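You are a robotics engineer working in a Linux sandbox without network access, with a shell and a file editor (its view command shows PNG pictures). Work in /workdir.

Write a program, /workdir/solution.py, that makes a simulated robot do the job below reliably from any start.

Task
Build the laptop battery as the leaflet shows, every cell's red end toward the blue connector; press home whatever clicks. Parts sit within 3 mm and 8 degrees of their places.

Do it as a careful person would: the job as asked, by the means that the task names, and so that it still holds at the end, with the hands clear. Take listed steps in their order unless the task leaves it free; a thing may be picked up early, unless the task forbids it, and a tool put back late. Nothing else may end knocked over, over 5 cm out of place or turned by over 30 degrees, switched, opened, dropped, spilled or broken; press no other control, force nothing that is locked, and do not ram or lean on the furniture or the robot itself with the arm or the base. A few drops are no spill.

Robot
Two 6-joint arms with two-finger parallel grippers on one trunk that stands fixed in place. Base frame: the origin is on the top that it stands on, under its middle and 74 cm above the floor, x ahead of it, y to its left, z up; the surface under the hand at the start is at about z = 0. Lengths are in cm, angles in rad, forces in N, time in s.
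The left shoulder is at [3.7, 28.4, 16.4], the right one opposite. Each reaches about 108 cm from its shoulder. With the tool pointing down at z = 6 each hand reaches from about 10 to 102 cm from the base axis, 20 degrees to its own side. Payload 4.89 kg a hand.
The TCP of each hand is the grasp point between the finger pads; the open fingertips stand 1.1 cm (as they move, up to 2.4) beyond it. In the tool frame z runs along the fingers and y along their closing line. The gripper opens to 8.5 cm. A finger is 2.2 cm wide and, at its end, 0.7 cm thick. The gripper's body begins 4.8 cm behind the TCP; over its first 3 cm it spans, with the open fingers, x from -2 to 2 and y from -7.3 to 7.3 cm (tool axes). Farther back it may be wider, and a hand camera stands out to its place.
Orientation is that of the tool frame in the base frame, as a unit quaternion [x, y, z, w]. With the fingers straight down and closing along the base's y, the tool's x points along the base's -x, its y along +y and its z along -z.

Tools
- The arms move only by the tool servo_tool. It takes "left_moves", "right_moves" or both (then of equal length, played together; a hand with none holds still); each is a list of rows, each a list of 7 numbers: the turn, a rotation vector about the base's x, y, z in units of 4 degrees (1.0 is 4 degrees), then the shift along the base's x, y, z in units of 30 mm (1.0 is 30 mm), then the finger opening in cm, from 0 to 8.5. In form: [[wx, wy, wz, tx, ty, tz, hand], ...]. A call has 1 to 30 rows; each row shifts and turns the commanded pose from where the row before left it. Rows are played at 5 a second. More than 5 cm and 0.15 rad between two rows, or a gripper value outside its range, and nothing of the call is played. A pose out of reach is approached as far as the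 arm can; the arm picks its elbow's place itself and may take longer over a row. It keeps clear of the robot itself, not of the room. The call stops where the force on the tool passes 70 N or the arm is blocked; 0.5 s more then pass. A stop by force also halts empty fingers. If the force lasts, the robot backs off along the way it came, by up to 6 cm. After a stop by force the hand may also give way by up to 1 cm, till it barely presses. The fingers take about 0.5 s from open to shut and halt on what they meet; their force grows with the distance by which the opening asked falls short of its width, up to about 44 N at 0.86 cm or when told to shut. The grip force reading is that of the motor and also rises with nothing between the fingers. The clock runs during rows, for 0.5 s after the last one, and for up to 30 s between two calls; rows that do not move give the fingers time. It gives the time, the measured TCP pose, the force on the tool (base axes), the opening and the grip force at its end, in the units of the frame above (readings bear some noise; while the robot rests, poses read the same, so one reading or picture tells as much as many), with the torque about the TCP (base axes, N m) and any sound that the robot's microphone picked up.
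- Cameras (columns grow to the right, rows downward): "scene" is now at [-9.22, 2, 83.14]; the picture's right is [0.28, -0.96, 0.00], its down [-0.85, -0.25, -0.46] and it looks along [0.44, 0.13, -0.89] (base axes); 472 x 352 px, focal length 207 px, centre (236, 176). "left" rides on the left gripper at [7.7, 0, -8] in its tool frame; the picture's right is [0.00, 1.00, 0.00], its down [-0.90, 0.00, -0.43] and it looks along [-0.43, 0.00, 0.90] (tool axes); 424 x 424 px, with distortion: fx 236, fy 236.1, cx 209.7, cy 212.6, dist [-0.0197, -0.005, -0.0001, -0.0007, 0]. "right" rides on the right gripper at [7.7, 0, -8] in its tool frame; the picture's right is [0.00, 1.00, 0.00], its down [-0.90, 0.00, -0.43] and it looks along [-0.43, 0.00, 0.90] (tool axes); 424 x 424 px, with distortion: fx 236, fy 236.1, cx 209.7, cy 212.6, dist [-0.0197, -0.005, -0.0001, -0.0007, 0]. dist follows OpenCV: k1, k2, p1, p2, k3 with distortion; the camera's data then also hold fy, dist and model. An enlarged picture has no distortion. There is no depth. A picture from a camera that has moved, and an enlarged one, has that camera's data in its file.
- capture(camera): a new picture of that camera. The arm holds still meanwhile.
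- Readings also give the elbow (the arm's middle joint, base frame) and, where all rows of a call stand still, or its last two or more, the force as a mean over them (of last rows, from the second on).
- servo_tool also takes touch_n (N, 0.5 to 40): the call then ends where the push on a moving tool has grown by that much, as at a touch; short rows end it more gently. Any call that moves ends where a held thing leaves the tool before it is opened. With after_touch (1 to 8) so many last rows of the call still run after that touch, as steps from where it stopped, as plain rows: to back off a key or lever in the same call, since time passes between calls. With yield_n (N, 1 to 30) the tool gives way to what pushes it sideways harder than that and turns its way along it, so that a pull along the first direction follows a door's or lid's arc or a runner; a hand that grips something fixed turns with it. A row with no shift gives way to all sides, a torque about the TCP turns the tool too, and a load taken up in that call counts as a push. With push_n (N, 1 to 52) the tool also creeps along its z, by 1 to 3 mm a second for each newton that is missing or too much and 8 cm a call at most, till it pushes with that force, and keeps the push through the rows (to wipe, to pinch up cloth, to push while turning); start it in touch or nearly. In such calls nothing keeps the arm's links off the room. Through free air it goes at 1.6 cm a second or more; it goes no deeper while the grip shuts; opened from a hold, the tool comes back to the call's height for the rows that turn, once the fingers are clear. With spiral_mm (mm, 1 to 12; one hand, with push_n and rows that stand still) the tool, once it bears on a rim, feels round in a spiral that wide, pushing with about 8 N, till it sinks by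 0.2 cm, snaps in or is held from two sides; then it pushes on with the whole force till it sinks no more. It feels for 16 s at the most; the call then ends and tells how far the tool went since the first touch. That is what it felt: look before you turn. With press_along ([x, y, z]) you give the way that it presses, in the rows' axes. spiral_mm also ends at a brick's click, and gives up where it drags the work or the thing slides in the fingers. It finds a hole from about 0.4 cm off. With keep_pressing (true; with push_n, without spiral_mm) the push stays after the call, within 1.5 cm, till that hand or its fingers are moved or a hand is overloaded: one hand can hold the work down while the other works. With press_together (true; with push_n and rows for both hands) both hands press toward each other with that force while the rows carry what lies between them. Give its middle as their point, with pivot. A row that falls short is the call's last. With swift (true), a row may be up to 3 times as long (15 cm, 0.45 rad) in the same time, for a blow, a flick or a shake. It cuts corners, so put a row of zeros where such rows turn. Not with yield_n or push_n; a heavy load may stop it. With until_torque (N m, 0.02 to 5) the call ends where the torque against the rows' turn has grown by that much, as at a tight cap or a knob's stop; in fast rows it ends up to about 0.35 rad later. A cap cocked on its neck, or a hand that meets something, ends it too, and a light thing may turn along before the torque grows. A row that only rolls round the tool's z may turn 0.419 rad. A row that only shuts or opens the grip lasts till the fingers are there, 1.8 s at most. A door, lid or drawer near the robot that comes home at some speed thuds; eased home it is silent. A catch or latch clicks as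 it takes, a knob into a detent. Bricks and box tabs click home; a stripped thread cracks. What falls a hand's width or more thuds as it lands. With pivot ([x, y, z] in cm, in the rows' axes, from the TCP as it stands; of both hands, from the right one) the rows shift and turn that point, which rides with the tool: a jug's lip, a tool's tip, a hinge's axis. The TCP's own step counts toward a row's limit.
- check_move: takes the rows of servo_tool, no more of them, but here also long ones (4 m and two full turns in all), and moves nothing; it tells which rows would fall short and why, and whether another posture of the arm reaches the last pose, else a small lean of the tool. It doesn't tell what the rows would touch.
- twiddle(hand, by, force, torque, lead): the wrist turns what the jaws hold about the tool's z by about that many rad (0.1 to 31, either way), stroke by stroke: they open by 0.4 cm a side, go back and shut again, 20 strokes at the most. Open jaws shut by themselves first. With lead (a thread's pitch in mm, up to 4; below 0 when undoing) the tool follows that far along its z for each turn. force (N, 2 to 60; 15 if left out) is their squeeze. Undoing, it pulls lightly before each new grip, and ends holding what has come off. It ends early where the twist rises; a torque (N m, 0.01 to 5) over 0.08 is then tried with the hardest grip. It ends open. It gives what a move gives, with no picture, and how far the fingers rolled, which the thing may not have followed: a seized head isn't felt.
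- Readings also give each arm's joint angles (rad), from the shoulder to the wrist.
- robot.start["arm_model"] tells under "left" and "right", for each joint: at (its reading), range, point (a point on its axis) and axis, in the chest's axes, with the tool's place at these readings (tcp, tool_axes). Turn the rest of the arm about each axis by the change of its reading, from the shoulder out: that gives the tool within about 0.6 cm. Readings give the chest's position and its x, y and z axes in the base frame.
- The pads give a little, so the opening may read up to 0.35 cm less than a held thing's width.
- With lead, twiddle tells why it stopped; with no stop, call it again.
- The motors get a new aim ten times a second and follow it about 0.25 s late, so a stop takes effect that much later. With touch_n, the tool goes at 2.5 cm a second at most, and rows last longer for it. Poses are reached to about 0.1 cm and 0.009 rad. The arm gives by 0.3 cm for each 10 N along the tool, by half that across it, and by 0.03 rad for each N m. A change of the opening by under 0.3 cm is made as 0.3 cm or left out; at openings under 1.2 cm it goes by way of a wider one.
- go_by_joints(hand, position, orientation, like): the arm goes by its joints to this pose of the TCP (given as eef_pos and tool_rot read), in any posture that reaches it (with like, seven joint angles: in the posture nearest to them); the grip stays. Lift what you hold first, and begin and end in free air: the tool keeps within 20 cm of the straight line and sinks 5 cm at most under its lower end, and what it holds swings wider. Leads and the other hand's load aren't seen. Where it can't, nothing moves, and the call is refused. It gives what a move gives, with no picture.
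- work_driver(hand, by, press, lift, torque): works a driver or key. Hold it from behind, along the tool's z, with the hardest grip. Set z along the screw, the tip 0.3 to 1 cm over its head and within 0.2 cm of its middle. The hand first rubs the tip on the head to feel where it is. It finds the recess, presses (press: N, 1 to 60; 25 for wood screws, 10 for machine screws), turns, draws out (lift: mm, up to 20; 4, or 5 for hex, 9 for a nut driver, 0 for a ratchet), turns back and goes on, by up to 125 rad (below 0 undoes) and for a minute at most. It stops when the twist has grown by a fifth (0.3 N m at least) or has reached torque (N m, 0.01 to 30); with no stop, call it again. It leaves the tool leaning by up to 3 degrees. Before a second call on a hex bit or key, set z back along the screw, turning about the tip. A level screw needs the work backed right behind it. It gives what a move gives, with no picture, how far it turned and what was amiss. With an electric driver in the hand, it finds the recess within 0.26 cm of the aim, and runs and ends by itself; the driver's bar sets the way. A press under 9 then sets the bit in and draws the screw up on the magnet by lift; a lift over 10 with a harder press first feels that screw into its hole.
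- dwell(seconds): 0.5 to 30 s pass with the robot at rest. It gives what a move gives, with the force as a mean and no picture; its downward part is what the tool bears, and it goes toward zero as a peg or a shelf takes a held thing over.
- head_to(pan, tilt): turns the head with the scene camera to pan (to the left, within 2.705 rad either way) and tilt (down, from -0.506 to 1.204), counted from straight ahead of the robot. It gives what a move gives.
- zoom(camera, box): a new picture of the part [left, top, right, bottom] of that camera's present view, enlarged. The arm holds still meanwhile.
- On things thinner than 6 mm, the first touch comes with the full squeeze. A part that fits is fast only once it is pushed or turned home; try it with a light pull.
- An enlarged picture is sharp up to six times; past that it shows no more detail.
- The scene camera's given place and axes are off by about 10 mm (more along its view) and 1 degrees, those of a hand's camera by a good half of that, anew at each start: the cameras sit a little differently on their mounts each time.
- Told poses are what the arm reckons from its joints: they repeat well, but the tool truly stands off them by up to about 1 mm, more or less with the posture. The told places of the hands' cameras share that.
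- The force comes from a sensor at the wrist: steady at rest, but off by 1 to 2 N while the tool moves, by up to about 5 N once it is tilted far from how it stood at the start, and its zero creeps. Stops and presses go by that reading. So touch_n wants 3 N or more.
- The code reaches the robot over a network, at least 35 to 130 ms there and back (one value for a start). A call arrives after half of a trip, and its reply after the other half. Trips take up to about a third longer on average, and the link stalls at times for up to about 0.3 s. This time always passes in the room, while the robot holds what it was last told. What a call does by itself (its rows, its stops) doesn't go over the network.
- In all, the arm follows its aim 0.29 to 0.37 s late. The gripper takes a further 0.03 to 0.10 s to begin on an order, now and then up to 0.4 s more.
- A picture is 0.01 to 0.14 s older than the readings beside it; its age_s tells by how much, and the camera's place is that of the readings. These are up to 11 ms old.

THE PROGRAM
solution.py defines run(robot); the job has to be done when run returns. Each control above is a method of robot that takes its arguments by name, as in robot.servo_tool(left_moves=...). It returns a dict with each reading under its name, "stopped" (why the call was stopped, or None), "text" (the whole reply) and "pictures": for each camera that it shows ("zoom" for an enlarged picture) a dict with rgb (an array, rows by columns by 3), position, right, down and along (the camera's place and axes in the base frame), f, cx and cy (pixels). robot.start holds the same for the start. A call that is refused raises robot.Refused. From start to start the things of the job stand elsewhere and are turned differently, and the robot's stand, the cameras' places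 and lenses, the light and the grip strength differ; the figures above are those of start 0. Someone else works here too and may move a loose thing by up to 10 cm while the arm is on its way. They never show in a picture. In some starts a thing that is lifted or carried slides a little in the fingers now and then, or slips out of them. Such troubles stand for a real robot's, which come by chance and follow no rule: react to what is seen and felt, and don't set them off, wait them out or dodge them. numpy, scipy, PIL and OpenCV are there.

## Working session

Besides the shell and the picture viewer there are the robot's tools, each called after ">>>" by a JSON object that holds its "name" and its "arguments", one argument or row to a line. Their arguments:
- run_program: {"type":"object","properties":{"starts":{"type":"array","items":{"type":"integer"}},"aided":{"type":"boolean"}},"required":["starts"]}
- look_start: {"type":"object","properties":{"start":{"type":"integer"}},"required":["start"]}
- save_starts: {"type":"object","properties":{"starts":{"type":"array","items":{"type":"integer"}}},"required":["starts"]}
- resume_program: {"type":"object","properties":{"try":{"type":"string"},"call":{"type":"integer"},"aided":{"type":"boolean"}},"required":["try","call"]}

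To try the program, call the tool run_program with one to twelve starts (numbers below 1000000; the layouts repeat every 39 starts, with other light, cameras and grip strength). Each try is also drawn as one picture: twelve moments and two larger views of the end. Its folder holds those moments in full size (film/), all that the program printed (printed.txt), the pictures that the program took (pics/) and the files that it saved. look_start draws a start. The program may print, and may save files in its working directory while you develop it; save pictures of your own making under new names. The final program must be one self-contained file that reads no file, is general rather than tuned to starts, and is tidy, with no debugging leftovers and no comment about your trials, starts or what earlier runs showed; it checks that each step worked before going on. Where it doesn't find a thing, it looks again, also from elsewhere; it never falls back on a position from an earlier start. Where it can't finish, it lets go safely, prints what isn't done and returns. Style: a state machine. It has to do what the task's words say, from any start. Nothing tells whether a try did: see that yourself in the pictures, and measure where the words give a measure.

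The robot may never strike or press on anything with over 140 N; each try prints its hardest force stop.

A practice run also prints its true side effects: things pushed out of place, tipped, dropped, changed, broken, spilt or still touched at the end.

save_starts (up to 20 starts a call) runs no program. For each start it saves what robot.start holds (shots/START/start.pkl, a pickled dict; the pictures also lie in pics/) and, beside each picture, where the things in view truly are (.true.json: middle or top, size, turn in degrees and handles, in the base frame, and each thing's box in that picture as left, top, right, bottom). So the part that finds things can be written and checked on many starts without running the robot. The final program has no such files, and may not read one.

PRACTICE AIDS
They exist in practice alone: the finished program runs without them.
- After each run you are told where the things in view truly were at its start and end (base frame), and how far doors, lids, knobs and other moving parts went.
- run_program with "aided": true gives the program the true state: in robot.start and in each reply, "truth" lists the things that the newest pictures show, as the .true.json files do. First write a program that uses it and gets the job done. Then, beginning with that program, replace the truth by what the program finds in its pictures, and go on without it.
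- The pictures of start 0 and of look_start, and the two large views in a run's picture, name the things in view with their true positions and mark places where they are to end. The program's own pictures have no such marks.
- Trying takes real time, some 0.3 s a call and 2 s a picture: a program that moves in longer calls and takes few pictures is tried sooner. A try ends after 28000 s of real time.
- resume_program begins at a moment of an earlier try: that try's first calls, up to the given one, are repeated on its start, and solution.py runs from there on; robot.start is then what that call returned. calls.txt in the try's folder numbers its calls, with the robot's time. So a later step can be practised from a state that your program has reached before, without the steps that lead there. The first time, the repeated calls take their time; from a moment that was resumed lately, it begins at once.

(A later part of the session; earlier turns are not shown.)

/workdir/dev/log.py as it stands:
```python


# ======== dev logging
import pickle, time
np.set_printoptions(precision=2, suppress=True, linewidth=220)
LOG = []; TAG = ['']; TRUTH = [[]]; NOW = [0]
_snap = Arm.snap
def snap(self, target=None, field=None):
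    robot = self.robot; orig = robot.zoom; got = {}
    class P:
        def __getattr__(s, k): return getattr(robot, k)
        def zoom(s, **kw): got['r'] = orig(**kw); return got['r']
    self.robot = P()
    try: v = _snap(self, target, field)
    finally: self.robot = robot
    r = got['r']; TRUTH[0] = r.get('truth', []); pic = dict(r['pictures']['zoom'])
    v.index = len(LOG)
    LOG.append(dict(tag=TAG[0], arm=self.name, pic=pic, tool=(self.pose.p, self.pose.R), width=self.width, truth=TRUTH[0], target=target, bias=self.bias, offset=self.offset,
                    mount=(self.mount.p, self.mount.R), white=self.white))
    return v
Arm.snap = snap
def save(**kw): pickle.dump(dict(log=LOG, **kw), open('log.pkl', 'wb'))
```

```bash
cd /workdir && cut -c1-200 runs/044_start64/trace.txt | grep -v "FINAL\|take_in\|NEW" | head -40
```

```text
[search] t=607 call=2 cell [ 5.97 -1.35]
[examine] t=630 call=26 cell [ 5.97 -1.35]
   shell v12 [34.77 10.51  1.05] y-90.05 d[-0.    0.01] [34.8, 10.5, 2.2]
   recognise cell v[14, 15] #7 sup 0.71 [14.34 40.49  0.98] y-104.2 t0.0 R2[ 0. -0.  1.] T[14.4, 40.5, 0.9] y-104 t180
   plan right move cost 20.9 open 7.60 roll 107 z[-0.64  0.16 -0.75] 3.5s
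[pick] t=659 call=74 
   #9 cell v[16] sup 0.76 [14.33 40.43  0.98] y-103.9 t0.0 d[-0.02 -0.06  0.  ] w[-0.  -0.   0.3] T[14.4, 40.5, 0.9] y-104 t180
   take w 6.53 (6.50) F [0.7 0.  0.1]
[set_aside] t=672 call=81 
   spots 12 failures 0
   feel (4,) touch left [0.02 0.04 0.57] F [-0.6 -0.6  1.2] w 6.48 
[examine] t=693 call=92 cell [ 5.97 -1.35]
   recognise cell v[18, 19] #14 sup 0.87 [ 45.21 -14.43   1.92] y89.6 t0.0 R2[0. 0. 1.] T[45.2, -14.5, 1.9] y90 t179
   plan right fit cost 0.0 open 2.90 roll -109 z[-0.  0. -1.] 1.0s
[pick] t=704 call=103 
   #16 cell v[20] sup 0.78 [ 45.21 -14.54   1.92] y89.7 t0.0 d[-0.01 -0.1  -0.  ] w[ 0.  -0.   0.1] T[45.2, -14.5, 1.9] y90 t179
   take w 1.79 (1.80) F [0.  0.5 0.4]
[insert] t=720 call=113 
   #17 cell v[21] sup 0.68 [33.48  4.43  5.45] y-90.5 t0.9 d[ 0.04  0.02 -0.  ] w[-0.   0.8  0.4] T[33.5, 4.4, 5.4] y-90 t180
   #18 cell v[21] sup 0.67 [33.48  4.42  5.47] y-90.5 t0.8 d[ 0.05  0.02 -0.02] w[-0.   0.7  0.3] T[33.5, 4.4, 5.4] y-90 t180
   HOLD cell truth-expected (tool axes) [ 0.02 -0.01  0.05] tilt 180; taken [-0.05 -0.01 -0.  ]
   feel (4,) free left [-0.02  0.03 -0.02] F [0.4 0.1 0.4] w 1.79  in shell [-0.02 -0.02  1.13]
[press] t=739 call=124 
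   feel (5,) touch left [0.09 0.05 0.68] F [-0.1  0.1  1.7] w 0.0 
   heights [-0.02] snapped False
[check] t=745 call=128 
Not done: thermal fuse at (10.9, -1.6) cm from the shell's middle; connector at (10.9, 0.6) cm from the shell's middle; protection board at (-0.9, 2.4) cm from the shell's middle; cell clamp at (-5.8,
```

```bash
cd /workdir && ls && wc -l src/*.py && cat build.sh && ls runs | tail -20
```

```text
build.sh
dev
pics
runs
shots
solution.py
src
start0
   137 src/a_geom.py
   327 src/b_arm.py
   213 src/c_vision.py
   175 src/d_shell.py
   642 src/e_parts.py
   173 src/f_bench.py
   859 src/g_task.py
  2526 total
#!/bin/bash
cd /workdir
if [ "$1" = final ]; then cat src/*.py > solution.py; else
( cat src/*.py dev/log.py dev/trace.py; for f in "$@"; do cat $f; done ) > solution.py; fi
python3 -c "import ast;ast.parse(open('/workdir/solution.py').read())" && python3 dev/lint.py | grep -v "^attrs not"
036_start121
036_start123
036_start126
036_start127
036_start132
036_start59
036_start60
036_start62
036_start63
036_start64
036_start66
037_start103
037_start64
038_start64
039_start64
040_start64
041_start64
042_start64
043_start64
044_start64
```

```bash
cd /workdir && cat src/g_task.py
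```

```text
# ---------------------------------------------------------------- the job

HOVER = 3.5
LANE = 5.3


def viewpoint(target, distance, zenith, azimuth, off):
    """The hand whose camera sees target from that way, off degrees from the line of the fingers."""
    rotation = turn(UP, azimuth + 180) @ turn(Y, off - zenith) @ DOWN
    sight = rotation @ vec(-np.sin(np.radians(off)), 0, np.cos(np.radians(off)))
    return Pose(target - distance * sight - rotation @ CAMERA.p, rotation)


def backed_off(tool, distance):
    """The hand drawn back from a grip: upward, within the plane of the pads."""
    return tool.shifted(distance * square_to(UP, tool.R[:, 1]))


def shut_tips(point, across):
    """The hand that stands with its shut fingertips on a point, their breadth along across."""
    return Pose(point + UP * fingertip(0), axes(across, -UP))


class Crew:
    """Both arms at the bench: how they get about, look at things and handle them."""

    def __init__(self, robot):
        self.arms = self.left, self.right = Arm(robot, "left"), Arm(robot, "right")
        self.bases = [Solid(Pose(arm.base * (1, 1, 0), turn(Y, 90)), (48, 15.2, 15.2), cylinder=True) for arm in self.arms]
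        self.bench = None
        self.arm = self.part = self.place = None    # the arm at work, its part, and the place that is being filled

    def other(self, arm):
        return self.right if arm is self.left else self.left

    def things(self, arm, without=None):
        """What the arm has to keep clear of, the floor aside."""
        other = self.other(arm)
        hand = [] if other.station else hand_solids(other.pose, other.width)
        return self.bench.things(self.part if arm.grip else without) + hand

    def solids(self, arm):
        return self.bench.floor() + self.things(arm)

    # getting about

    def go(self, arm, goal, opening=OPEN):
        stops = arm.route(goal, self.solids(arm), opening)
        if stops is None:
            raise Trouble("no free way for the %s arm" % arm.name)
        arm.move(*stops, opening=opening)

    def post(self, arm, middle):
        """Where a hand waits, with a view of its half of the bench."""
        return Pose((36, middle + (27 if arm is self.left else -35), 42), turn(Y, 8) @ DOWN)

    def to_post(self, arm):
        if arm.station != "post":
            self.go(arm, self.post(arm, self.bench.board.p[1]))
            arm.station = "post"

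    def make_way(self, arm, target):
        """Puts the other arm where it leaves room for this one to work at target: at its post, or else overhead."""
        other = self.other(arm)
        wanted = "overhead" if other.side * (target[1] - self.bench.board.p[1]) > 14 else "post"
        if arm.station == "overhead":
            self.to_post(other)
            self.to_post(arm)
        if other.station == wanted or other.station and arm.grip:
            return
        if other.station == "overhead":
            self.to_post(arm)
        self.to_post(other)
        if wanted == "overhead":
            self.to_post(arm)
            self.go(other, other.posed(vec(25, 14 * other.side, 62), -UP, 0))
            other.station = "overhead"

    def low_route(self, arm, goal, by_lane=False, then=()):
        """A way for the held part that keeps low, and off the shell if asked, so that little comes of it if it slips."""
        shell = self.bench.shell
        here, there = (shell.local(tool(arm.grip.held.p)) for tool in (arm.aim, goal))
        bends = []
        if by_lane and not self.bench.over_shell(arm.part_pose.p):
            lane = LANE if here[1] > 3 else -LANE
            bends = [(np.clip(here[0], -15.5, 15.5), lane), (there[0], lane)]
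        ways = []
        for gap in (3.4, 4.2):
            height = max(there[2], gap + arm.grip.kind.extent((goal @ arm.grip.held).R[2]))
            over = [goal.shifted(shell.R @ (vec(u, v, height) - there)) for u, v in (*bends, there[:2])]
            ways.append([arm.aim.raised(max(0, height - here[2])), *over, goal])
        return arm.route(goal, self.solids(arm), then=then, ways=ways)

    # looking

    def look(self, arm, target, distance=19, zenith=6, azimuth=180, leeway=180, apart=()):
        """Brings the camera to where it sees target from about that way, and from another than the views of apart do."""
        options = [(abs(swing) / 45 + (far - 1) * 5 + abs(off - zenith) / 10 + abs(steeper) / 8,
                    viewpoint(target, distance * far, zenith + steeper, azimuth + swing, off))
                   for far, swing, steeper, off in product((1, 1.4, 2), range(-150, 181, 30), (0, 14, -12), (6, 22, 38))
                   if abs(swing) <= leeway and zenith + steeper >= 0]
        solids, asked = self.solids(arm), 0
        for _, goal in sorted(options, key=lambda option: option[0]):
            eye = goal(CAMERA.p)
            alike = any(angle_between(eye - target, view.camera.p - target) < 22 for view in apart)
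            if asked > 24 or alike or goal.p[0] < 12 or self.bench.hidden(eye, target):
                continue
            if arm.clearance(goal, OPEN, solids + self.bases, arm.load) > 1.2:
                asked += 1
                stops = arm.route(goal, solids)
                if stops:
                    arm.move(*stops, opening=OPEN)
                    return True
        return False

    def sight_shell(self, arm):
        """Measures from above its ends where the shell lies now; it can slide a little between its brackets."""
        bench = self.bench
        if bench.sighted:
            return
        self.make_way(arm, bench.shell.p)
        for distance in (19, 26):
            ends = sorted(bench.shell([(-10, 0, 1), (10, 0, 1)]), key=lambda end: np.linalg.norm(end - arm.aim.p))
            views = [self.view_of_rim(arm, end, distance) for end in ends]
            bench.follow(find_board(views, bench.board))
            shell = measure_shell(views, bench.shell)
            if shell is not None:
                bench.shell = shell
                break
        else:
            print("The shell's rim doesn't show; the next place is left to be felt for.")
        bench.sighted = True

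    def view_of_rim(self, arm, end, distance):
        bench = self.bench
        if not self.look(arm, end, distance, 3, bearing(-bench.board.R[:, 1]), 60):
            raise Trouble("no view of the shell")
        view = arm.snap(end, 12)
        loose = [part.kind.solid(arm.part_pose if arm.grip and part is self.part else part.pose) for part in bench.parts]
        view.hide(bench.fitted() + loose, 0.12)
        return view

    def look_closely(self):
        """Views of the part from above and from its sides; none if the arm can't get there."""
        arm, part, kind = self.arm, self.part, self.part.kind
        twist, views = (0, 15, -15, 8, -8)[(part.failures + self.bench.misses) % 5], []
        for zenith, azimuth, leeway in [(6, 180, 180)] + [(35, side + twist, kind.leeway) for side in kind.sides(part.pose)]:
            if not self.look(arm, part.pose.p, max(19, 0.85 * kind.field), zenith, azimuth, leeway, views):
                return []
            views.append(arm.snap(part.pose.p, kind.field + (2 if part.proven else 4)))
        return views

    def find_mark(self, pose, views):
        """The pose of the fuse or the connector with its z out of the marked face, for which it looks at the ends."""
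        arm, kind = self.arm, self.part.kind
        for sign in sorted((1, -1), key=lambda s: s * pose.R[0, 2]):
            if kind.orient(pose, views) is None and self.look(arm, pose.p, 19, 38, bearing(sign * pose.R[:, 2]), 30):
                views.append(arm.snap(pose.p, kind.field))
        return kind.named(pose, views)

    def find_top(self, pose):
        """The pose of a slab that lies flat with its z toward the top edge, for which it looks at both ends face on."""
        arm, kind, uprightness = self.arm, self.part.kind, 0
        for end in kind.ends(pose):
            tilt = angle_between(end.R[:, 2], UP)
            if self.look(arm, end.p, 15, tilt, *((bearing(end.R[:, 2]), 30) if tilt > 12 else (180, 180))):
                uprightness += kind.uprightness(end, arm.snap(end.p, 4))
        return pose if uprightness >= 0 else pose @ spin(X, 180)

    def right_way_up(self, pose, views):
        """The part's pose with its z toward what is to be its top."""
        if isinstance(self.part.kind, Block):
            return self.find_mark(pose, views)
        if isinstance(self.part.kind, Slab) and abs(pose.R[2, 2]) < 0.6:
            return self.find_top(pose)
        return pose

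    # taking hold and letting go

    def seat_for(self, grip):
        """Of the seat's poses that look alike, the one that suits the grip best, and what speaks against it; or None."""
        arm, bench, options = self.arm, self.bench, []
        for seat in bench.seats(self.place):
            tool = grip.tool_at(seat)
            if arm.clearance(tool.raised(0.3), grip.width + 1, bench.floor() + bench.leaflet_solids()) > 0.2:
                room = arm.clearance(tool, grip.width, bench.fitted((PLATE,)))
                options.append((seat, abs(arm.roll(tool)) / 240 + 4 * max(0, 0.45 - room)))
        return min(options, key=lambda option: option[1], default=None)

    def make_room(self, grip, floor, things):
        """Sets how wide the fingers open for a grip, and gives the room that they then have; 0 if they have none."""
        arm = self.arm
        for slack in grip.kind.slacks:
            grip.opening = min(OPEN, grip.width + slack)
            grip.grounded = grip.flush and arm.clearance(grip.tool, grip.opening, floor + things) < 0.08
            tool = grip.tool.raised(0.3 * grip.grounded)
            if min(arm.clearance(tool, opening, floor) for opening in (grip.width, grip.opening)) < 0.05:
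                continue
            room = min(arm.clearance(tool.shifted(rise * grip.way_out), grip.opening, things) for rise in (0, 1, HOVER))
            if room > 0.08:
                return min(room, 0.5) - (grip.kind.slacks[0] - slack) / 8
        return 0

    def any_room(self, grips):
        floor, things = self.bench.floor(), self.things(self.arm, self.part) + self.bases
        return any(grip.from_above and self.make_room(grip, floor, things) for grip in grips)

    def pushes(self):
        """Pushes that bring the part to where a grip has room, the shortest first: the hand's first pose, and its way."""
        arm, bench, pose, kind = self.arm, self.bench, self.part.pose, self.part.kind
        walls = self.things(arm, self.part) + self.bases + ([] if bench.over_board(pose.p) else bench.floor()[1:])
        body, heading = pose(kind.points), bearing(pose.R[:, np.argmax(kind.size)])
        foot = vec(*pose.p[:2], body[:, 2].min() + 0.15)
        least = np.clip(min(wall.distance(body).min() for wall in walls), -0.1, 0.2) - 0.1
        for length, askew, side in product((2, 4, 5, 7, 11), (0, 6, -6, 12, -12, 22, -22), (0, 90, 180, 270)):
            axis, way = (turn(UP, heading + side + degrees) @ X for degrees in (0, askew))
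            path, goal = np.linspace(0, length, 2 * length + 1)[:, None] * way, pose.shifted(length * way)
            swept = np.vstack(body + path[:, None])
            if bench.ground(goal.p + 2 * way) != bench.ground(pose.p) or any(wall.distance(swept).min() < least for wall in walls):
                continue
            behind = foot - axis * (kind.extent(axis @ pose.R) + 1.6)
            hands = (tips for aside in (0, 0.5, -0.5, 1, -1) for tips in sorted(
                (shut_tips(behind + aside * np.cross(UP, axis), turn(UP, degrees) @ axis) for degrees in (0, 90, 180, 270)),
                key=lambda tips: abs(arm.roll(tips))))
            tips = next((tips for tips in hands if all(arm.clearance(tips.shifted(shift), 0, walls) > 0.05 for shift in path[::2])), None)
            if tips and self.any_room(kind.grips(goal, self.place)):
                yield tips, (length + 0.5) * way

    def roomy(self, grips, without):
        """Those of the grips that have room, the most natural first, each with what speaks against it."""
        arm = self.arm
        floor, things = self.bench.floor(), self.things(arm, without) + self.bases
        for cost, grip in sorted(((g.cost + abs(arm.roll(g.tool)) / 120, g) for g in grips if g.from_above), key=lambda option: option[0]):
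            choice = self.seat_for(grip) if grip.purpose == "fit" and without is self.part else (None, 0)
            room = choice and self.make_room(grip, floor, things)
            if room:
                yield cost + choice[1] - 3 * room, grip

    def plan_grip(self, grips, without, passed_over=0):
        """The best of the grips that has room and is in reach, with the way to it; or None."""
        arm, options = self.arm, self.roomy(grips, without)
        best = sorted(islice(options, 17), key=lambda option: option[0])
        first = min(passed_over, len(best) // 2)
        for _, grip in chain(best[first:], best[:first], islice(options, passed_over % 3, None, 3)):
            hover = grip.tool.shifted(HOVER * grip.way_out)
            grip.stops = arm.route(hover, self.solids(arm), grip.opening, then=[grip.tool, hover])
            if grip.stops:
                return grip
        return None

    def aim_again(self, grip):
        """Corrects the grip by a look from just above the part, which somebody may also have moved meanwhile."""
        arm, part, kind = self.arm, self.part, self.part.kind
        pose, support = fit(kind, part.pose, [arm.snap(part.pose.p, kind.field)], vec(0.15, 0.15, 0.01, 0.1, 0.1, 3), reach=0.35)
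        if support < 0.3 or pose.cm_from(part.pose) > 0.3:
            if part.doubted is None or part.doubted.cm_from(part.pose) > 0.2:
                part.doubted = part.pose
                raise Trouble("the %s seems to have moved" % kind.name)
            return
        if kind.size[0] > 10:
            pose = pose.shifted(-part.pose.local(pose.p)[0] * pose.R[:, 0])
        grip.part_pose, part.pose = pose @ part.pose.inverse() @ grip.part_pose, pose

    def take(self, grip):
        """Comes down from over the part, shuts the fingers on it, and notes where it sits in them."""
        arm, kind = self.arm, grip.kind
        arm.move(grip.tool.shifted(2.2 * grip.way_out), step=1.0)
        if grip.grounded:
            touched = arm.feel(grip.tool.raised(-0.25), 4, fast_for=1.5)
        else:
            touched = arm.feel(grip.tool, 5, step=0.25, fast_for=1.0)
        if touched and arm.pose.p[2] - grip.tool.p[2] > (0.4 if grip.grounded else 0.2):
            raise Trouble("the fingers met something on the way to the %s" % kind.name)
        middle = arm.pose.local(grip.part_pose.p) * (1, 0, 1)
        if touched and grip.grounded:
            middle[2] = fingertip(grip.width) - kind.boundary(grip.part_pose.R[2])
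            arm.play([arm.aim.raised(-0.06)])
        arm.set_fingers(grip.width - 0.6 if grip.purpose == "pass" else 0)
< truncated lines 281-570 >
...  views = self.look_closely()
            if not views:
                continue
            pose, support = kind.recognise(part, views, bench)
            if support < (0.36 if bench.over_shell(pose.p) else 0.45):
                print("The %s is not where it was expected." % kind.name)
                bench.strike_off(part)
                self.lost = part.pose.p
                self.place.tries -= bench.wanted(kind) <= 0
                return "choose"
            bench.update(part, self.right_way_up(pose, views))
            bench.note_neighbours(part, views)
            place, seat = bench.place_of(part)
            if part.inverted:
                part.pose = (seat or part.pose) @ spin(X, 180)
            elif place and not part.pressed and kind is self.place.kind:
                place.snaps_before = self.place.snaps_before
                self.place, part.pose = place, seat
                return "press"
            fitting = kind is self.place.kind and bench.sighted
            self.grip = self.plan_grip(kind.grips(part.pose, self.place) if fitting else kind.moving_grips(part.pose), part, part.failures)
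            if self.grip:
                return "clear_way" if part.failures % 6 == 4 else "pick"
        return "clear_way"

    def clear_way(self):
        """No grip has room, or none works: takes another part first, or moves a neighbour away, or pushes this one into the open."""
        part = self.part
        part.failures += 1
        if part.failures == 1 or part.kind is not self.place.kind:
            return "choose"
        neighbours = [other for other in self.bench.neighbours(part) if other.kind not in (PLATE, CIRCUIT)]
        if neighbours and part.failures % 2 == 0:
            self.part = min(neighbours, key=lambda other: (other.failures, other.pose.cm_from(part.pose)))
            return "examine"
        return "nudge" if part.proven else "choose"

    def nudge(self):
        """Pushes the part along with the shut fingertips, to where there is room to take it."""
        bench, part = self.bench, self.part
        self.arm = arm = self.left if part.pose.p[1] - bench.board.p[1] > 14 else self.right
        self.make_way(arm, part.pose.p)
        for tips, way in islice(self.pushes(), 6):
            stops = arm.route(tips.raised(3), self.solids(arm), 0, then=[tips, tips.shifted(way)])
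            if stops:
                arm.move(*stops, opening=0)
                bench.sighted = bench.sighted and not bench.over_shell(part.pose.p, 5)
                if arm.feel(tips.raised(-0.2), 4, fast_for=2.0) and arm.pose.p[2] > tips.p[2] + 0.2:
                    raise Trouble("the fingers met something beside the %s" % part.kind.name)
                arm.feel(arm.aim.shifted(way), 10, step=0.3)
                part.pose = part.pose.shifted(unit(way) * max(0, (arm.pose.p - tips.p) @ unit(way) - 0.5))
                part.proven = part.pressed = False
                arm.move(arm.aim.shifted(-0.4 * unit(way)), arm.aim.shifted(-0.4 * unit(way)).raised(HOVER), step=1.0)
                break
        return "choose"

    def pick(self):
        """Takes the part, from where it lies or from the other hand."""
        arm, part, grip = self.arm, self.part, self.grip
        giver = self.other(arm)
        arm.move(*grip.stops, opening=grip.opening)
        self.aim_again(grip)
        part.failures += 1
        self.take(grip)
        part.failures -= 1
        part.pressed, arm.grip = False, grip
        if giver.grip:
            opening, giver.grip = giver.grip.opening, None
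            giver.set_fingers(opening)
            giver.move(giver.aim.shifted(-2 * giver.aim.R[:, 2]), step=0.5)
            giver.move(giver.aim.shifted(-6 * giver.aim.R[:, 2]), step=1.5)
            self.to_post(giver)
        else:
            self.bench.sighted = self.bench.sighted and not self.bench.over_shell(part.pose.p, 1)
            if arm.feel(arm.aim.shifted(1.2 * grip.way_out), 18, step=0.3):
                self.let_go(arm, grip.opening)
                raise Trouble("the %s is caught" % part.kind.name)
            arm.move(arm.aim.shifted(1.8 * grip.way_out), step=1.0)
        return {"fit": "insert", "pass": "hand_over"}.get(grip.purpose, "set_aside")

    def hand_over(self):
        """Holds a slab that lay flat out to the other hand, which is to take it by its top."""
        giver, taker, bench, part, kind = self.arm, self.other(self.arm), self.bench, self.part, self.part.kind
        toward = giver.side * bench.board.R[:, 0]
        approach = turn(np.cross(toward, UP), 52) @ -UP
        solids, options = self.solids(giver) + self.bases, []
        for (u, v), sign in product(Bench.CLEARINGS, (1, -1)):
            tool = Pose((0, 0, 0), axes(sign * bench.board.R[:, 1], approach))
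            tool = tool.shifted(bench.board((u, v, 4.6)) - tool(giver.grip.held.p))
            takes = [grip.tool for grip in kind.fitting_grips(tool @ giver.grip.held, self.place) if grip.from_above]
            if giver.clearance(tool, giver.width, solids, giver.load) > 1 and any(taker.clearance(t, 6, solids) > 1.5 for t in takes):
                options.append((tool.cm_from(giver.aim) / 15 + abs(giver.roll(tool)) / 90 + abs(u - 14) / 10, tool))
        options.sort(key=lambda option: option[0])
        stops = next(filter(None, (self.low_route(giver, tool) for _, tool in options[2 * part.failures:] or options)), None)
        part.failures += 1
        if stops is None:
            raise Trouble("no room to hand the %s over" % kind.name)
        giver.move(*stops, step=2.5)
        part.pose = giver.part_pose
        self.to_post(taker)
        self.arm, views = taker, []
        for swing in (-25, 25) if kind is PLATE else ():
            if self.look(taker, part.pose.p, 19, 60, bearing(toward) + swing, 30, views):
                views.append(taker.snap(part.pose.p, kind.field))
        pose, support = fit(kind, part.pose, views, vec(0.3, 0.2, 0.3, 6, 5, 2), giver.pose.R, 0.5)
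        part.pose = pose if support > 0.3 else part.pose
        self.grip = self.plan_grip(kind.fitting_grips(part.pose, self.place), part)
        if self.grip is None:
            raise Trouble("the other hand cannot take the %s" % kind.name)
        part.failures -= 1
        return "pick"

    def set_aside(self):
        """Puts the part down on a clear stretch of the board, rolled over if the grip is for that."""
        arm, part, grip = self.arm, self.part, self.arm.grip
        wanted = part.kind is self.place.kind
        spots = self.clear_spots(grip)
        spots = spots[min(3 * part.failures, len(spots) // 2):][:30]
        part.failures += 1
        for tool in chain(filter(self.workable, spots) if wanted and grip.purpose == "move" else (), spots):
            stops = self.low_route(arm, tool.raised(3), then=[tool])
            if stops and self.is_free(tool, stops):
                self.put_down(arm, 3.4)
                part.failures, part.inverted = 0, part.inverted and grip.purpose != "roll"
                return "examine" if wanted and grip.purpose == "roll" else "choose"
        self.put_down(arm, arm.part_pose.p[2] - self.bench.ground(arm.part_pose.p))
        raise Trouble("no room to put the %s aside" % part.kind.name)

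    # putting it in

    def insert(self):
        """Carries the part to its place and lowers it in by feel."""
        arm, bench, part, kind = self.arm, self.bench, self.part, self.part.kind
        for _ in range(2):
            self.sight_shell(arm)
            seat = (self.seat_for(arm.grip) or [None])[0]
            stops = seat and self.low_route(arm, arm.grip.tool_at(seat).raised(kind.entry + 1.2), kind.size[0] < 10)
            if not stops:
                raise Trouble("no way to the place of the %s" % kind.name)
            arm.move(*stops, step=2.5)
            self.check_hold()
            bench.sighted = False
            if self.feel_in(seat):
                part.pose = seat
                self.let_go(arm, arm.grip.width + kind.release)
                return "press"
            arm.move(arm.aim.raised(2), step=1.0)
            if kind is COVER:
                break
        part.failures += 1
        raise Trouble("the %s does not go in" % kind.name)

    def press(self):
        """Feels with shut fingers how high the part stands, and presses it home where it is made to snap or sits tight."""
        arm, part, kind = self.arm, self.part, self.part.kind
        self.heights = []
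        for x in kind.press_points:
            tips = self.tips_on(x)
            self.go(arm, tips.raised(2.5), 0)
            self.bench.sighted = False
            height = self.height_under(arm, tips)
            force = 52 if kind.snaps and not self.snapped else 20 if height > 0.12 else 0
            if force and -0.4 < height < kind.caught + 0.25:
                arm.push(force, tips.p[2] - 0.4)
                arm.move(tips.raised(height + 0.7), step=0.5)
                height = self.height_under(arm, tips)
            self.heights.append(height)
            arm.move(tips.raised(2.5), step=1.0)
        part.pressed = True
        return "check"

    def check(self):
        """Judges whether the part is home: by its snap, by how high it stands, and by sight where it has play."""
        arm, bench, place, part, kind = self.arm, self.bench, self.place, self.part, self.part.kind
        home = all(abs(height) < 0.28 for height in self.heights)
        if kind.snaps:
            home = self.snapped
            part.inverted = kind is CLAMP and not home and abs(self.heights[0]) < 0.12
        elif home and kind.play is not None:
            twin = bench.shell.inverse() @ part.pose
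            self.sight_shell(arm)
            seat = bench.shell @ twin
            if not self.look(arm, seat.p, 19, 3, bearing(-bench.board.R[:, 1]), 60):
                raise Trouble("no view of the %s" % kind.name)
            view = arm.snap(seat.p, kind.field)
            part.pose, support = fit(kind, seat, [view], vec(0.3, 0.2, 0.01, 0.5, 0.5, 3), seat.R, 0.5)
            off = np.abs(seat.local(part.pose.p)[:2])
            home = np.all(off < kind.play) and part.pose.degrees_from(seat) < 6 and support > (0.4 if kind is CIRCUIT else 0.6)
            if home and kind is CIRCUIT and place.corrections < 3:
                part.pose = seat.shifted(kind.overhang(view, seat) * seat.R[:, 1])
                if part.pose.cm_from(seat) > 0.125:
                    return "prop_up"
        if home:
            place.filled = True
            bench.parts.remove(part)
        else:
            print("The %s is not home." % kind.name)
            part.proven = False
        return "choose"

    def prop_up(self):
        """Sets the shut fingertips on the top edge of the protection board, which leans in its channel, and draws it upright."""
        arm, bench, part = self.arm, self.bench, self.part
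        self.place.corrections += 1
        back = -1.3 * bench.seats(self.place)[0].local(part.pose.p)[1] * bench.shell.R[:, 1]
        tips = self.tips_on(0)
        self.go(arm, tips.raised(2.5), 0)
        bench.sighted = False
        self.height_under(arm, tips)
        pressing = arm.aim.raised(-0.1)
        arm.play([pressing] + arm.sweep(pressing, pressing.shifted(back), step=0.08) + [pressing.shifted(back)] * 2)
        arm.move(arm.aim.raised(0.5), step=0.15)
        arm.move(arm.aim.raised(2), step=1.0)
        part.pose = min(bench.seats(self.place), key=part.pose.degrees_from)
        return "check"

    def inspect(self):
        """Looks along a contact plate in the shell to see whether it has come to lean, or has left its slot."""
        self.arm = arm = self.right
        bench, plate = self.bench, self.place.upright[0]
        self.sight_shell(arm)
        self.make_way(arm, bench.shell.p)
        seat = bench.seats(plate)[0]
        if plate.corrections < 5 and self.look(arm, seat((0, -1.3, 0.5)), 17, 45, bearing(-bench.shell.R[:, 1]), 0):
            pose, support = STANDING_PLATE.measure(seat, [arm.snap(seat((0, -1.0, 0.6)), 5.5)])
            if support < 0.5:
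                plate.filled, plate.corrections = False, plate.corrections + 3
                bench.parts.append(Part(PLATE, seat))
                return "choose"
            if angle_between(pose.R[:, 2], UP) > 4.5:
                self.grip = self.plan_grip(PLATE.fitting_grips(pose, plate), plate)
                if self.grip:
                    plate.corrections += 1
                    return "straighten"
        self.place.upright.pop(0)
        return "choose"

    def straighten(self):
        """Takes the leaning plate by its ends and sets it upright in its slot."""
        arm, bench, grip = self.arm, self.bench, self.grip
        seat = bench.seats(self.place.upright[0])[0]
        arm.move(*grip.stops, opening=grip.opening)
        bench.sighted = False
        self.take(grip)
        held = arm.pose @ grip.held
        goal = grip.tool_at(Pose(held.p + seat.R[:, 0] * -seat.local(held.p)[0], seat.R)).raised(0.04)
        arm.play(arm.sweep(arm.aim, goal, step=0.1, swing=2) + [goal] * 2, touch_n=12)
        self.let_go(arm, grip.width + PLATE.release)
        return "choose"

    # trouble and the end

    def recover(self):
        """Backs the hands off and sees what they still hold, so that the job can be taken up again from what is seen."""
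        held = any(arm.grip for arm in self.arms)
        for arm in sorted(self.arms, key=lambda arm: arm.grip is not None):
            if not arm.is_at(arm.aim, 0.2, 1):
                arm.play(arm.sweep(arm.aim, arm.pose, step=1.0))
            if arm.grip:
                arm.set_fingers(0)
                if not arm.has(arm.grip):
                    self.note_fall(arm.part_pose)
                    arm.grip = None
            if arm.station is None and arm.pose.p[2] < TRAVEL_HEIGHT + 3:
                if arm.grip is None:
                    arm.set_fingers(max(arm.opening, arm.width + 0.6))
                outward = square_to(arm.aim.p - arm.base, UP) * max(0, 2.5 - arm.elbow_room(arm.aim))
                arm.feel(backed_off(arm.aim, 2.5).shifted(outward), 20, step=0.4)
        if self.bench is None:
            return "survey"
        self.bench.sighted = False
        holder = next((arm for arm in self.arms if arm.grip), None)
        if holder:
            self.to_post(self.other(holder))
            self.arm = holder
            return "set_aside"
        return "examine" if held else "choose" if self.place else "calibrate"

    def leave(self):
        """Puts down what is still held and takes both hands clear of the work."""
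        if self.bench is not None:
            for arm in sorted(self.arms, key=lambda arm: (arm.grip is None, arm.station == "overhead")):
                if arm.grip:
                    self.put_down(arm, arm.part_pose.p[2] - self.bench.ground(arm.part_pose.p))
                self.to_post(arm)
        return "end"


def run(robot):
    Assembly(robot).run()
```

```bash
cd /workdir && sed -n 280,572p src/g_task.py
```

```text
        arm.set_fingers(grip.width - 0.6 if grip.purpose == "pass" else 0)
        if not arm.has(grip):
            raise Trouble("the fingers missed the %s" % kind.name)
        grip.held = Pose(middle, grip.held.R)

    def check_hold(self):
        """Sees whether the part has slid down in the fingers."""
        arm, grip = self.arm, self.arm.grip
        if not arm.has(grip):
            raise Trouble("the %s is no longer in the fingers" % grip.kind.name)
        views = [arm.snap(arm.part_pose.p, max(grip.kind.field, 9))]
        _, as_taken = fit(grip.kind, arm.part_pose, views, vec(0.03, 0.02, 0.03, 0.3, 1, 0.3), arm.pose.R, 0.15)
        pose, support = fit(grip.kind, arm.part_pose, views, vec(0.03, 0.02, 0.4, 0.3, 3, 0.3), arm.pose.R, 0.5)
        if support > max(0.4, as_taken + 0.12):
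            grip.held = arm.pose.inverse() @ pose

    def let_go(self, arm, opening):
        arm.grip = None
        arm.set_fingers(opening)
        arm.move(backed_off(arm.aim, 1.0), step=0.35)
        arm.move(backed_off(arm.aim, HOVER), step=1.5)

    def put_down(self, arm, fall):
        """Lowers the held part, by fall at the most, onto what is under it and leaves it there."""
        arm.feel(arm.aim.raised(-fall), 4, fast_for=fall - 1.1)
        arm.move(arm.aim.raised(0.08))
        self.part.pose = arm.part_pose
        self.let_go(arm, arm.grip.opening)

    def clear_spots(self, grip):
        """Poses of the hand that put the held part down on a clear stretch of the board, the best first."""
        arm, bench, kind = self.arm, self.bench, grip.kind
        along = max(np.eye(3), key=lambda axis: (abs(axis @ grip.landing) < 0.75) * (axis @ kind.size))
        resting, floor, things = axes(along, -grip.landing).T, bench.floor(), self.things(arm) + self.bases
        options = []
        for (u, v), yaw in product(Bench.CLEARINGS, range(0, 360, 45)):
            pose = bench.board @ Pose((u, v, grip.landing_height), turn(UP, yaw) @ resting)
            if arm.side * (pose.p[1] - bench.board.p[1]) > -14 and all(map(bench.over_board, pose(corners(kind.size + 1)))):
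                tool, room = grip.tool_at(pose), min(solid.distance(pose(kind.points)).min() for solid in things)
                awkward = abs(arm.roll(tool)) / 90 + 2 * abs(np.sin(np.radians(yaw))) + 3 * (pose.cm_from(grip.part_pose) < 3)
                if room > 0.8:
                    options.append((pose.cm_from(arm.pose) / 25 + awkward - min(room, 4), tool))
        return [tool for _, tool in sorted(options, key=lambda option: option[0])
                if arm.clearance(tool, grip.opening, things) > 0.6 and arm.clearance(tool.raised(0.3), grip.width, floor) > 0.1]

    def workable(self, tool):
        """Whether the held part, put down from this pose, leaves room for a grip that gets on with it."""
        kind, pose = self.part.kind, laid_flat(tool @ self.arm.grip.held)
        return self.any_room(chain(kind.fitting_grips(pose, self.place), kind.righting_grips(pose)))

    def is_free(self, tool, stops):
        """Carries the held part to over a spot, and looks whether something has come to lie there meanwhile."""
        arm = self.arm
        arm.move(*stops, step=2.5)
        view = arm.snap(tool(arm.grip.held.p), 14)
        view.hide([self.part.kind.solid(arm.part_pose)], 0.4)
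        self.bench.take_in(view)
        return arm.clearance(tool, arm.grip.opening, self.things(arm), arm.load) > 0.4

    def note_fall(self, pose):
        """Expects the part, which has left the fingers at pose, to lie below that."""
        bench, part = self.bench, self.part
        rest = bench.top + 0.6 if bench.over_shell(pose.p) else bench.ground(pose.p)
        part.pose = pose.raised(min(0, rest + min(part.kind.size) / 2 - pose.p[2]))
        part.proven = part.pressed = part.inverted = False
        bench.sighted = bench.sighted and not bench.over_shell(pose.p, 5)

    # fitting

    def feel_in(self, seat):
        """Lowers the part at and round its seat, going on from wherever it got lower, till it sinks in; False if never."""
        arm, bench, kind = self.arm, self.bench, self.place.kind
        battery, opening = bench.battery(), arm.grip.width + kind.release
        drop = next(d for d in np.arange(0, 1.3, 0.05) if d > 1.1 or arm.clearance(arm.grip.tool_at(seat.raised(d)), opening, battery) > -0.03)
        drop = drop if drop > 0.18 and not kind.snaps else -0.1 - 0.04 * kind.gentle

        def gap_at(spot):
            along, across, around = spot * kind.steps
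            goal = arm.grip.tool_at(seat.shifted(bench.shell.R @ vec(along, across, 0)) @ spin(UP, around))
            over = goal.raised(kind.entry + 0.1)
            arm.move(arm.aim.raised(np.clip(over.p[2] - arm.aim.p[2], 0, 0.5)), over, step=0.7)
            arm.settle()
            if arm.feel(goal.raised(drop), kind.gentle):
                arm.play([arm.aim.raised(0.03)])
            return arm.pose.p[2] - goal.p[2]

        nudges = sorted(product(range(-3, 4), range(-3, 4), (0, 1, -1)), key=lambda n: np.linalg.norm(n * vec(1.1, 1, 1.9)))
        gaps, centre = {}, (0, 0, 0)
        while len(gaps) < 23:
            spot = next(spot for spot in (tuple(np.add(centre, nudge)) for nudge in nudges) if spot not in gaps)
            gaps[spot] = gap_at(spot)
            if self.snapped or gaps[spot] < max(kind.caught, drop + 0.15):
                return True
            if gaps[spot] < gaps[centre] - 0.12:
                centre = spot
        lowest = min(gaps, key=gaps.get)
        sunk = kind.snaps and gaps[lowest] < min(np.median(list(gaps.values())) - 0.15, kind.caught + 0.3)
        return sunk and gap_at(lowest) < gaps[lowest] + 0.08

    @property
    def snapped(self):
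        """Whether a catch has been heard to take for the place that is being filled."""
        return self.place.kind.snaps and self.left.snaps + self.right.snaps > self.place.snaps_before

    def tips_on(self, x):
        """The hand that stands with its shut fingertips on the part's top, x along from its middle."""
        arm, pose, kind = self.arm, self.part.pose, self.part.kind
        top, across = pose((x, 0, kind.size[2] / 2)), pose.R @ np.cross(kind.closing, UP)
        return min((shut_tips(top, sign * across) for sign in (1, -1)), key=lambda tips: abs(arm.roll(tips) - arm.roll(arm.aim) / 2))

    @staticmethod
    def height_under(arm, tips):
        """How much higher than expected the shut fingertips meet what is under them."""
        arm.feel(tips.raised(-0.7), 5, fast_for=arm.aim.p[2] - tips.p[2] - 0.8)
        return arm.pose.p[2] - tips.p[2]


class Assembly(Crew):
    """The state machine.  Each state is a method that returns the name of the next state."""

    TRIES, SETBACKS = 24, 80
    CALIBRATION_VIEWS = ((90, 36, 24, 18, 0), (90, -8, 19, 12, 0), (0, 4, 22, 12, -8), (0, 2, 32, 12, 0), (0, 4, 22, 12, 8),
                         (-90, -8, 19, 12, 0), (-90, 36, 24, 18, 0))

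    def __init__(self, robot):
        super().__init__(robot)
        self.troubles = (Trouble, robot.Refused, ArithmeticError, ValueError, RuntimeError, cv2.error)
        self.setbacks = 0
        self.grip = None        # the grip that is planned
        self.lost = None        # where a part was last expected in vain
        self.heights = []       # how much too high the part that was put in last stands, at each point felt

    def run(self):
        state = "survey"
        while state != "end":
            try:
                state = getattr(self, state)()
            except self.troubles as trouble:
                print("%s: %s" % (state, trouble))
                self.setbacks += 1
                state = "end" if self.setbacks > self.SETBACKS + 4 else "leave" if self.setbacks > self.SETBACKS else "recover"
        missing = [str(place) for place in (self.bench.places if self.bench else leaflet_steps()) if not place.filled]
        print("Not done: " + "; ".join(missing) if missing else "The battery is built.")

    # getting to know the bench

    def survey(self):
        """Finds the lower shell by the red plus signs on its floor."""
        for middle in (10, -5, 25):
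            for arm in self.arms:
                arm.move(arm.aim.raised(max(0, 38 - arm.aim.p[2])), self.post(arm, middle))
            for arm, view in [(arm, arm.snap()) for arm in self.arms]:
                dark = view.blobs(view.value < 0.4 * np.percentile(view.value, 85), 1.8)
                for spot in sorted((m for m, area, _ in dark if 50 < area < 400 and 12 < m[0] < 58), key=lambda m: m[0]):
                    shell = find_crosses(arm.snap(spot, 31), 1.0 + FLOOR)[0]
                    if shell is not None:
                        self.bench = Bench(shell, self.bases)
                        return "calibrate"
        print("The lower shell is nowhere to be seen.")
        return "leave"

    def calibrate(self):
        """Finds how each camera sits on its hand, from the plus signs seen from several ways, and makes the arms agree."""
        bench = self.bench
        near = bearing(-bench.shell.R[:, 1])
        for arm in self.arms:
            if arm.calibrated:
                continue
            self.make_way(arm, bench.shell.p)
            target, sightings, solids = bench.shell(CROSSES.mean(axis=0) - X), [], self.solids(arm)
            for swing, zenith, distance, off, aside in self.CALIBRATION_VIEWS:
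                goal = viewpoint(target + aside * bench.shell.R[:, 0], distance, zenith, near + swing, off)
                stops = arm.clearance(goal, OPEN, solids) > 0.8 and arm.route(goal, solids)
                if stops:
                    arm.move(*stops, opening=OPEN)
                    view = arm.snap(target, 22)
                    sightings.append((view, find_crosses(view, bench.top + FLOOR, bench.shell)[1]))
            if sum(len(crosses) >= 4 for _, crosses in sightings) < 4:
                raise Trouble("too few views of the plus signs")
            shell, error = solve_mount(arm, sightings, bench.shell)
            if error > 0.06:
                arm.mount = Pose((0, 0, 0))
                raise Trouble("the views of the plus signs disagree")
            if self.other(arm).calibrated:
                arm.offset = bench.shell.p - shell.p
                arm.snap()
            else:
                bench.board = bench.shell = shell
            arm.calibrated = True
        return "take_stock"

    def take_stock(self):
        """Finds the leaflet, which the arms must not touch, and the loose parts."""
        bench, arm = self.bench, self.right
        self.make_way(arm, bench.shell.p)
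        for height, stations in ((27, (-8, 7)), (32, (0, 14)), (32, (-14, 0))):
            views = []
            for u in stations:
                self.go(arm, Pose(bench.board((u, 1, height)), turn(UP, bearing(bench.board.R[:, 1])) @ turn(Y, -8) @ DOWN))
                views.append(arm.snap())
                bench.take_in(arm.snap(bench.board((23, -3, 1)), 19))
            leaflet = find_leaflet(*views, leaflet_pose(bench.board((2, 17, -1)), bearing(bench.board.R[:, 0])))
            if leaflet is not None:
                bench.leaflet, bench.leaflet_width = leaflet, LEAFLET_SIZE[0] + 1
                break
        self.to_post(arm)
        for arm, u in product((self.right, self.left), (10, 37)):
            bench.take_in(arm.snap(bench.board((-arm.side * u, 3, 0)), 44))
        return "sound"

    def sound(self):
        """Touches the board beside the shell with each hand, to learn how high its fingertips really stand."""
        bench = self.bench
        for arm in self.arms:
            self.make_way(arm, bench.shell.p)
            for u, v in ((9, -LANE), (-9, -LANE), (0, -LANE), (0, LANE)):
                tips = shut_tips(bench.board((u, v, 0)), bench.board.R[:, 0])
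                tips = min((tips, tips @ spin(UP, 180)), key=lambda pose: abs(arm.roll(pose)))
                if arm.clearance(tips, 0, self.things(arm)) > 0.5:
                    self.go(arm, tips.raised(3), 0)
                    height = self.height_under(arm, tips)
                    arm.move(tips.raised(3), step=1.0)
                    if abs(height) < 0.45:
                        arm.trim(-height * UP)
                        break
        return "choose"

    def search(self):
        """Looks round where a part was lost, then all over the bench from several places, till none of its kind is missing."""
        bench, kind = self.bench, self.place.kind
        for view in self.searching_views():
            bench.take_in(view)
            if bench.wanted(kind) <= 0:
                return "choose"
        self.place.searched = True
        if bench.rejected or bench.known(kind):
            bench.rejected = []
            return "choose"
        print("A %s is nowhere to be found." % kind.name)
        return "leave"

    def searching_views(self):
        bench, (lost, self.lost) = self.bench, (self.lost, None)
        if lost is not None:
            arm = self.left if lost[1] - bench.board.p[1] > 13 else self.right
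            self.make_way(arm, lost)
            for zenith, azimuth in ((8, 180), (30, 240), (30, 120)):
                if self.look(arm, lost, 30, zenith, azimuth):
                    yield arm.snap(lost, 28)
        for (x, height), u in product(((31, 30), (22, 24), (42, 36)), (0, 18, -18, 36, -36)):
            arm, below = self.left if u < 0 else self.right, vec(x, bench.board.p[1] - u, 0)
            self.make_way(arm, below)
            stops = arm.route(Pose(below + height * UP, turn(Y, 8) @ DOWN), self.solids(arm))
            if stops:
                arm.move(*stops, opening=OPEN)
                for ahead, aside in product((-10, 12), (-10, 10)):
                    yield arm.snap(below + (ahead, aside, 0), 28)

    # getting hold of a part

    def choose(self):
        """Takes the leaflet's next open place and a part for it."""
        bench = self.bench
        place = self.place = next((place for place in bench.places if not place.filled), None)
        if place is None:
            return "leave"
        if place.upright:
            return "inspect"
        if place.tries == 0:
            place.snaps_before = self.left.snaps + self.right.snaps
        place.tries += 1
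        if place.tries > self.TRIES:
            print("The %s could not be put in." % place)
            return "leave"
        parts = bench.known(place.kind)
        if bench.wanted(place.kind) > 0 and not (place.searched and parts):
            return "search"
        self.part = min(parts, key=lambda part: (part.failures, not bench.over_shell(part.pose.p, 3), part.pose.cm_from(bench.shell)))
        return "examine"

    def examine(self):
        """Measures the part from close by, and chooses the hand and the grip."""
        bench, part, kind = self.bench, self.part, self.part.kind
        on_left = part.pose.p[1] - bench.board.p[1] > (-14 if kind is CELL else 14)
        for self.arm in self.arms if on_left else self.arms[::-1]:
            if np.linalg.norm((part.pose.p - self.arm.base)[:2]) > 92:
                continue
            if not (kind is COVER and bench.over_shell(part.pose.p, 4)):
                self.sight_shell(self.arm)
            self.make_way(self.arm, part.pose.p)
            views = self.look_closely()
            if not views:
                continue
```

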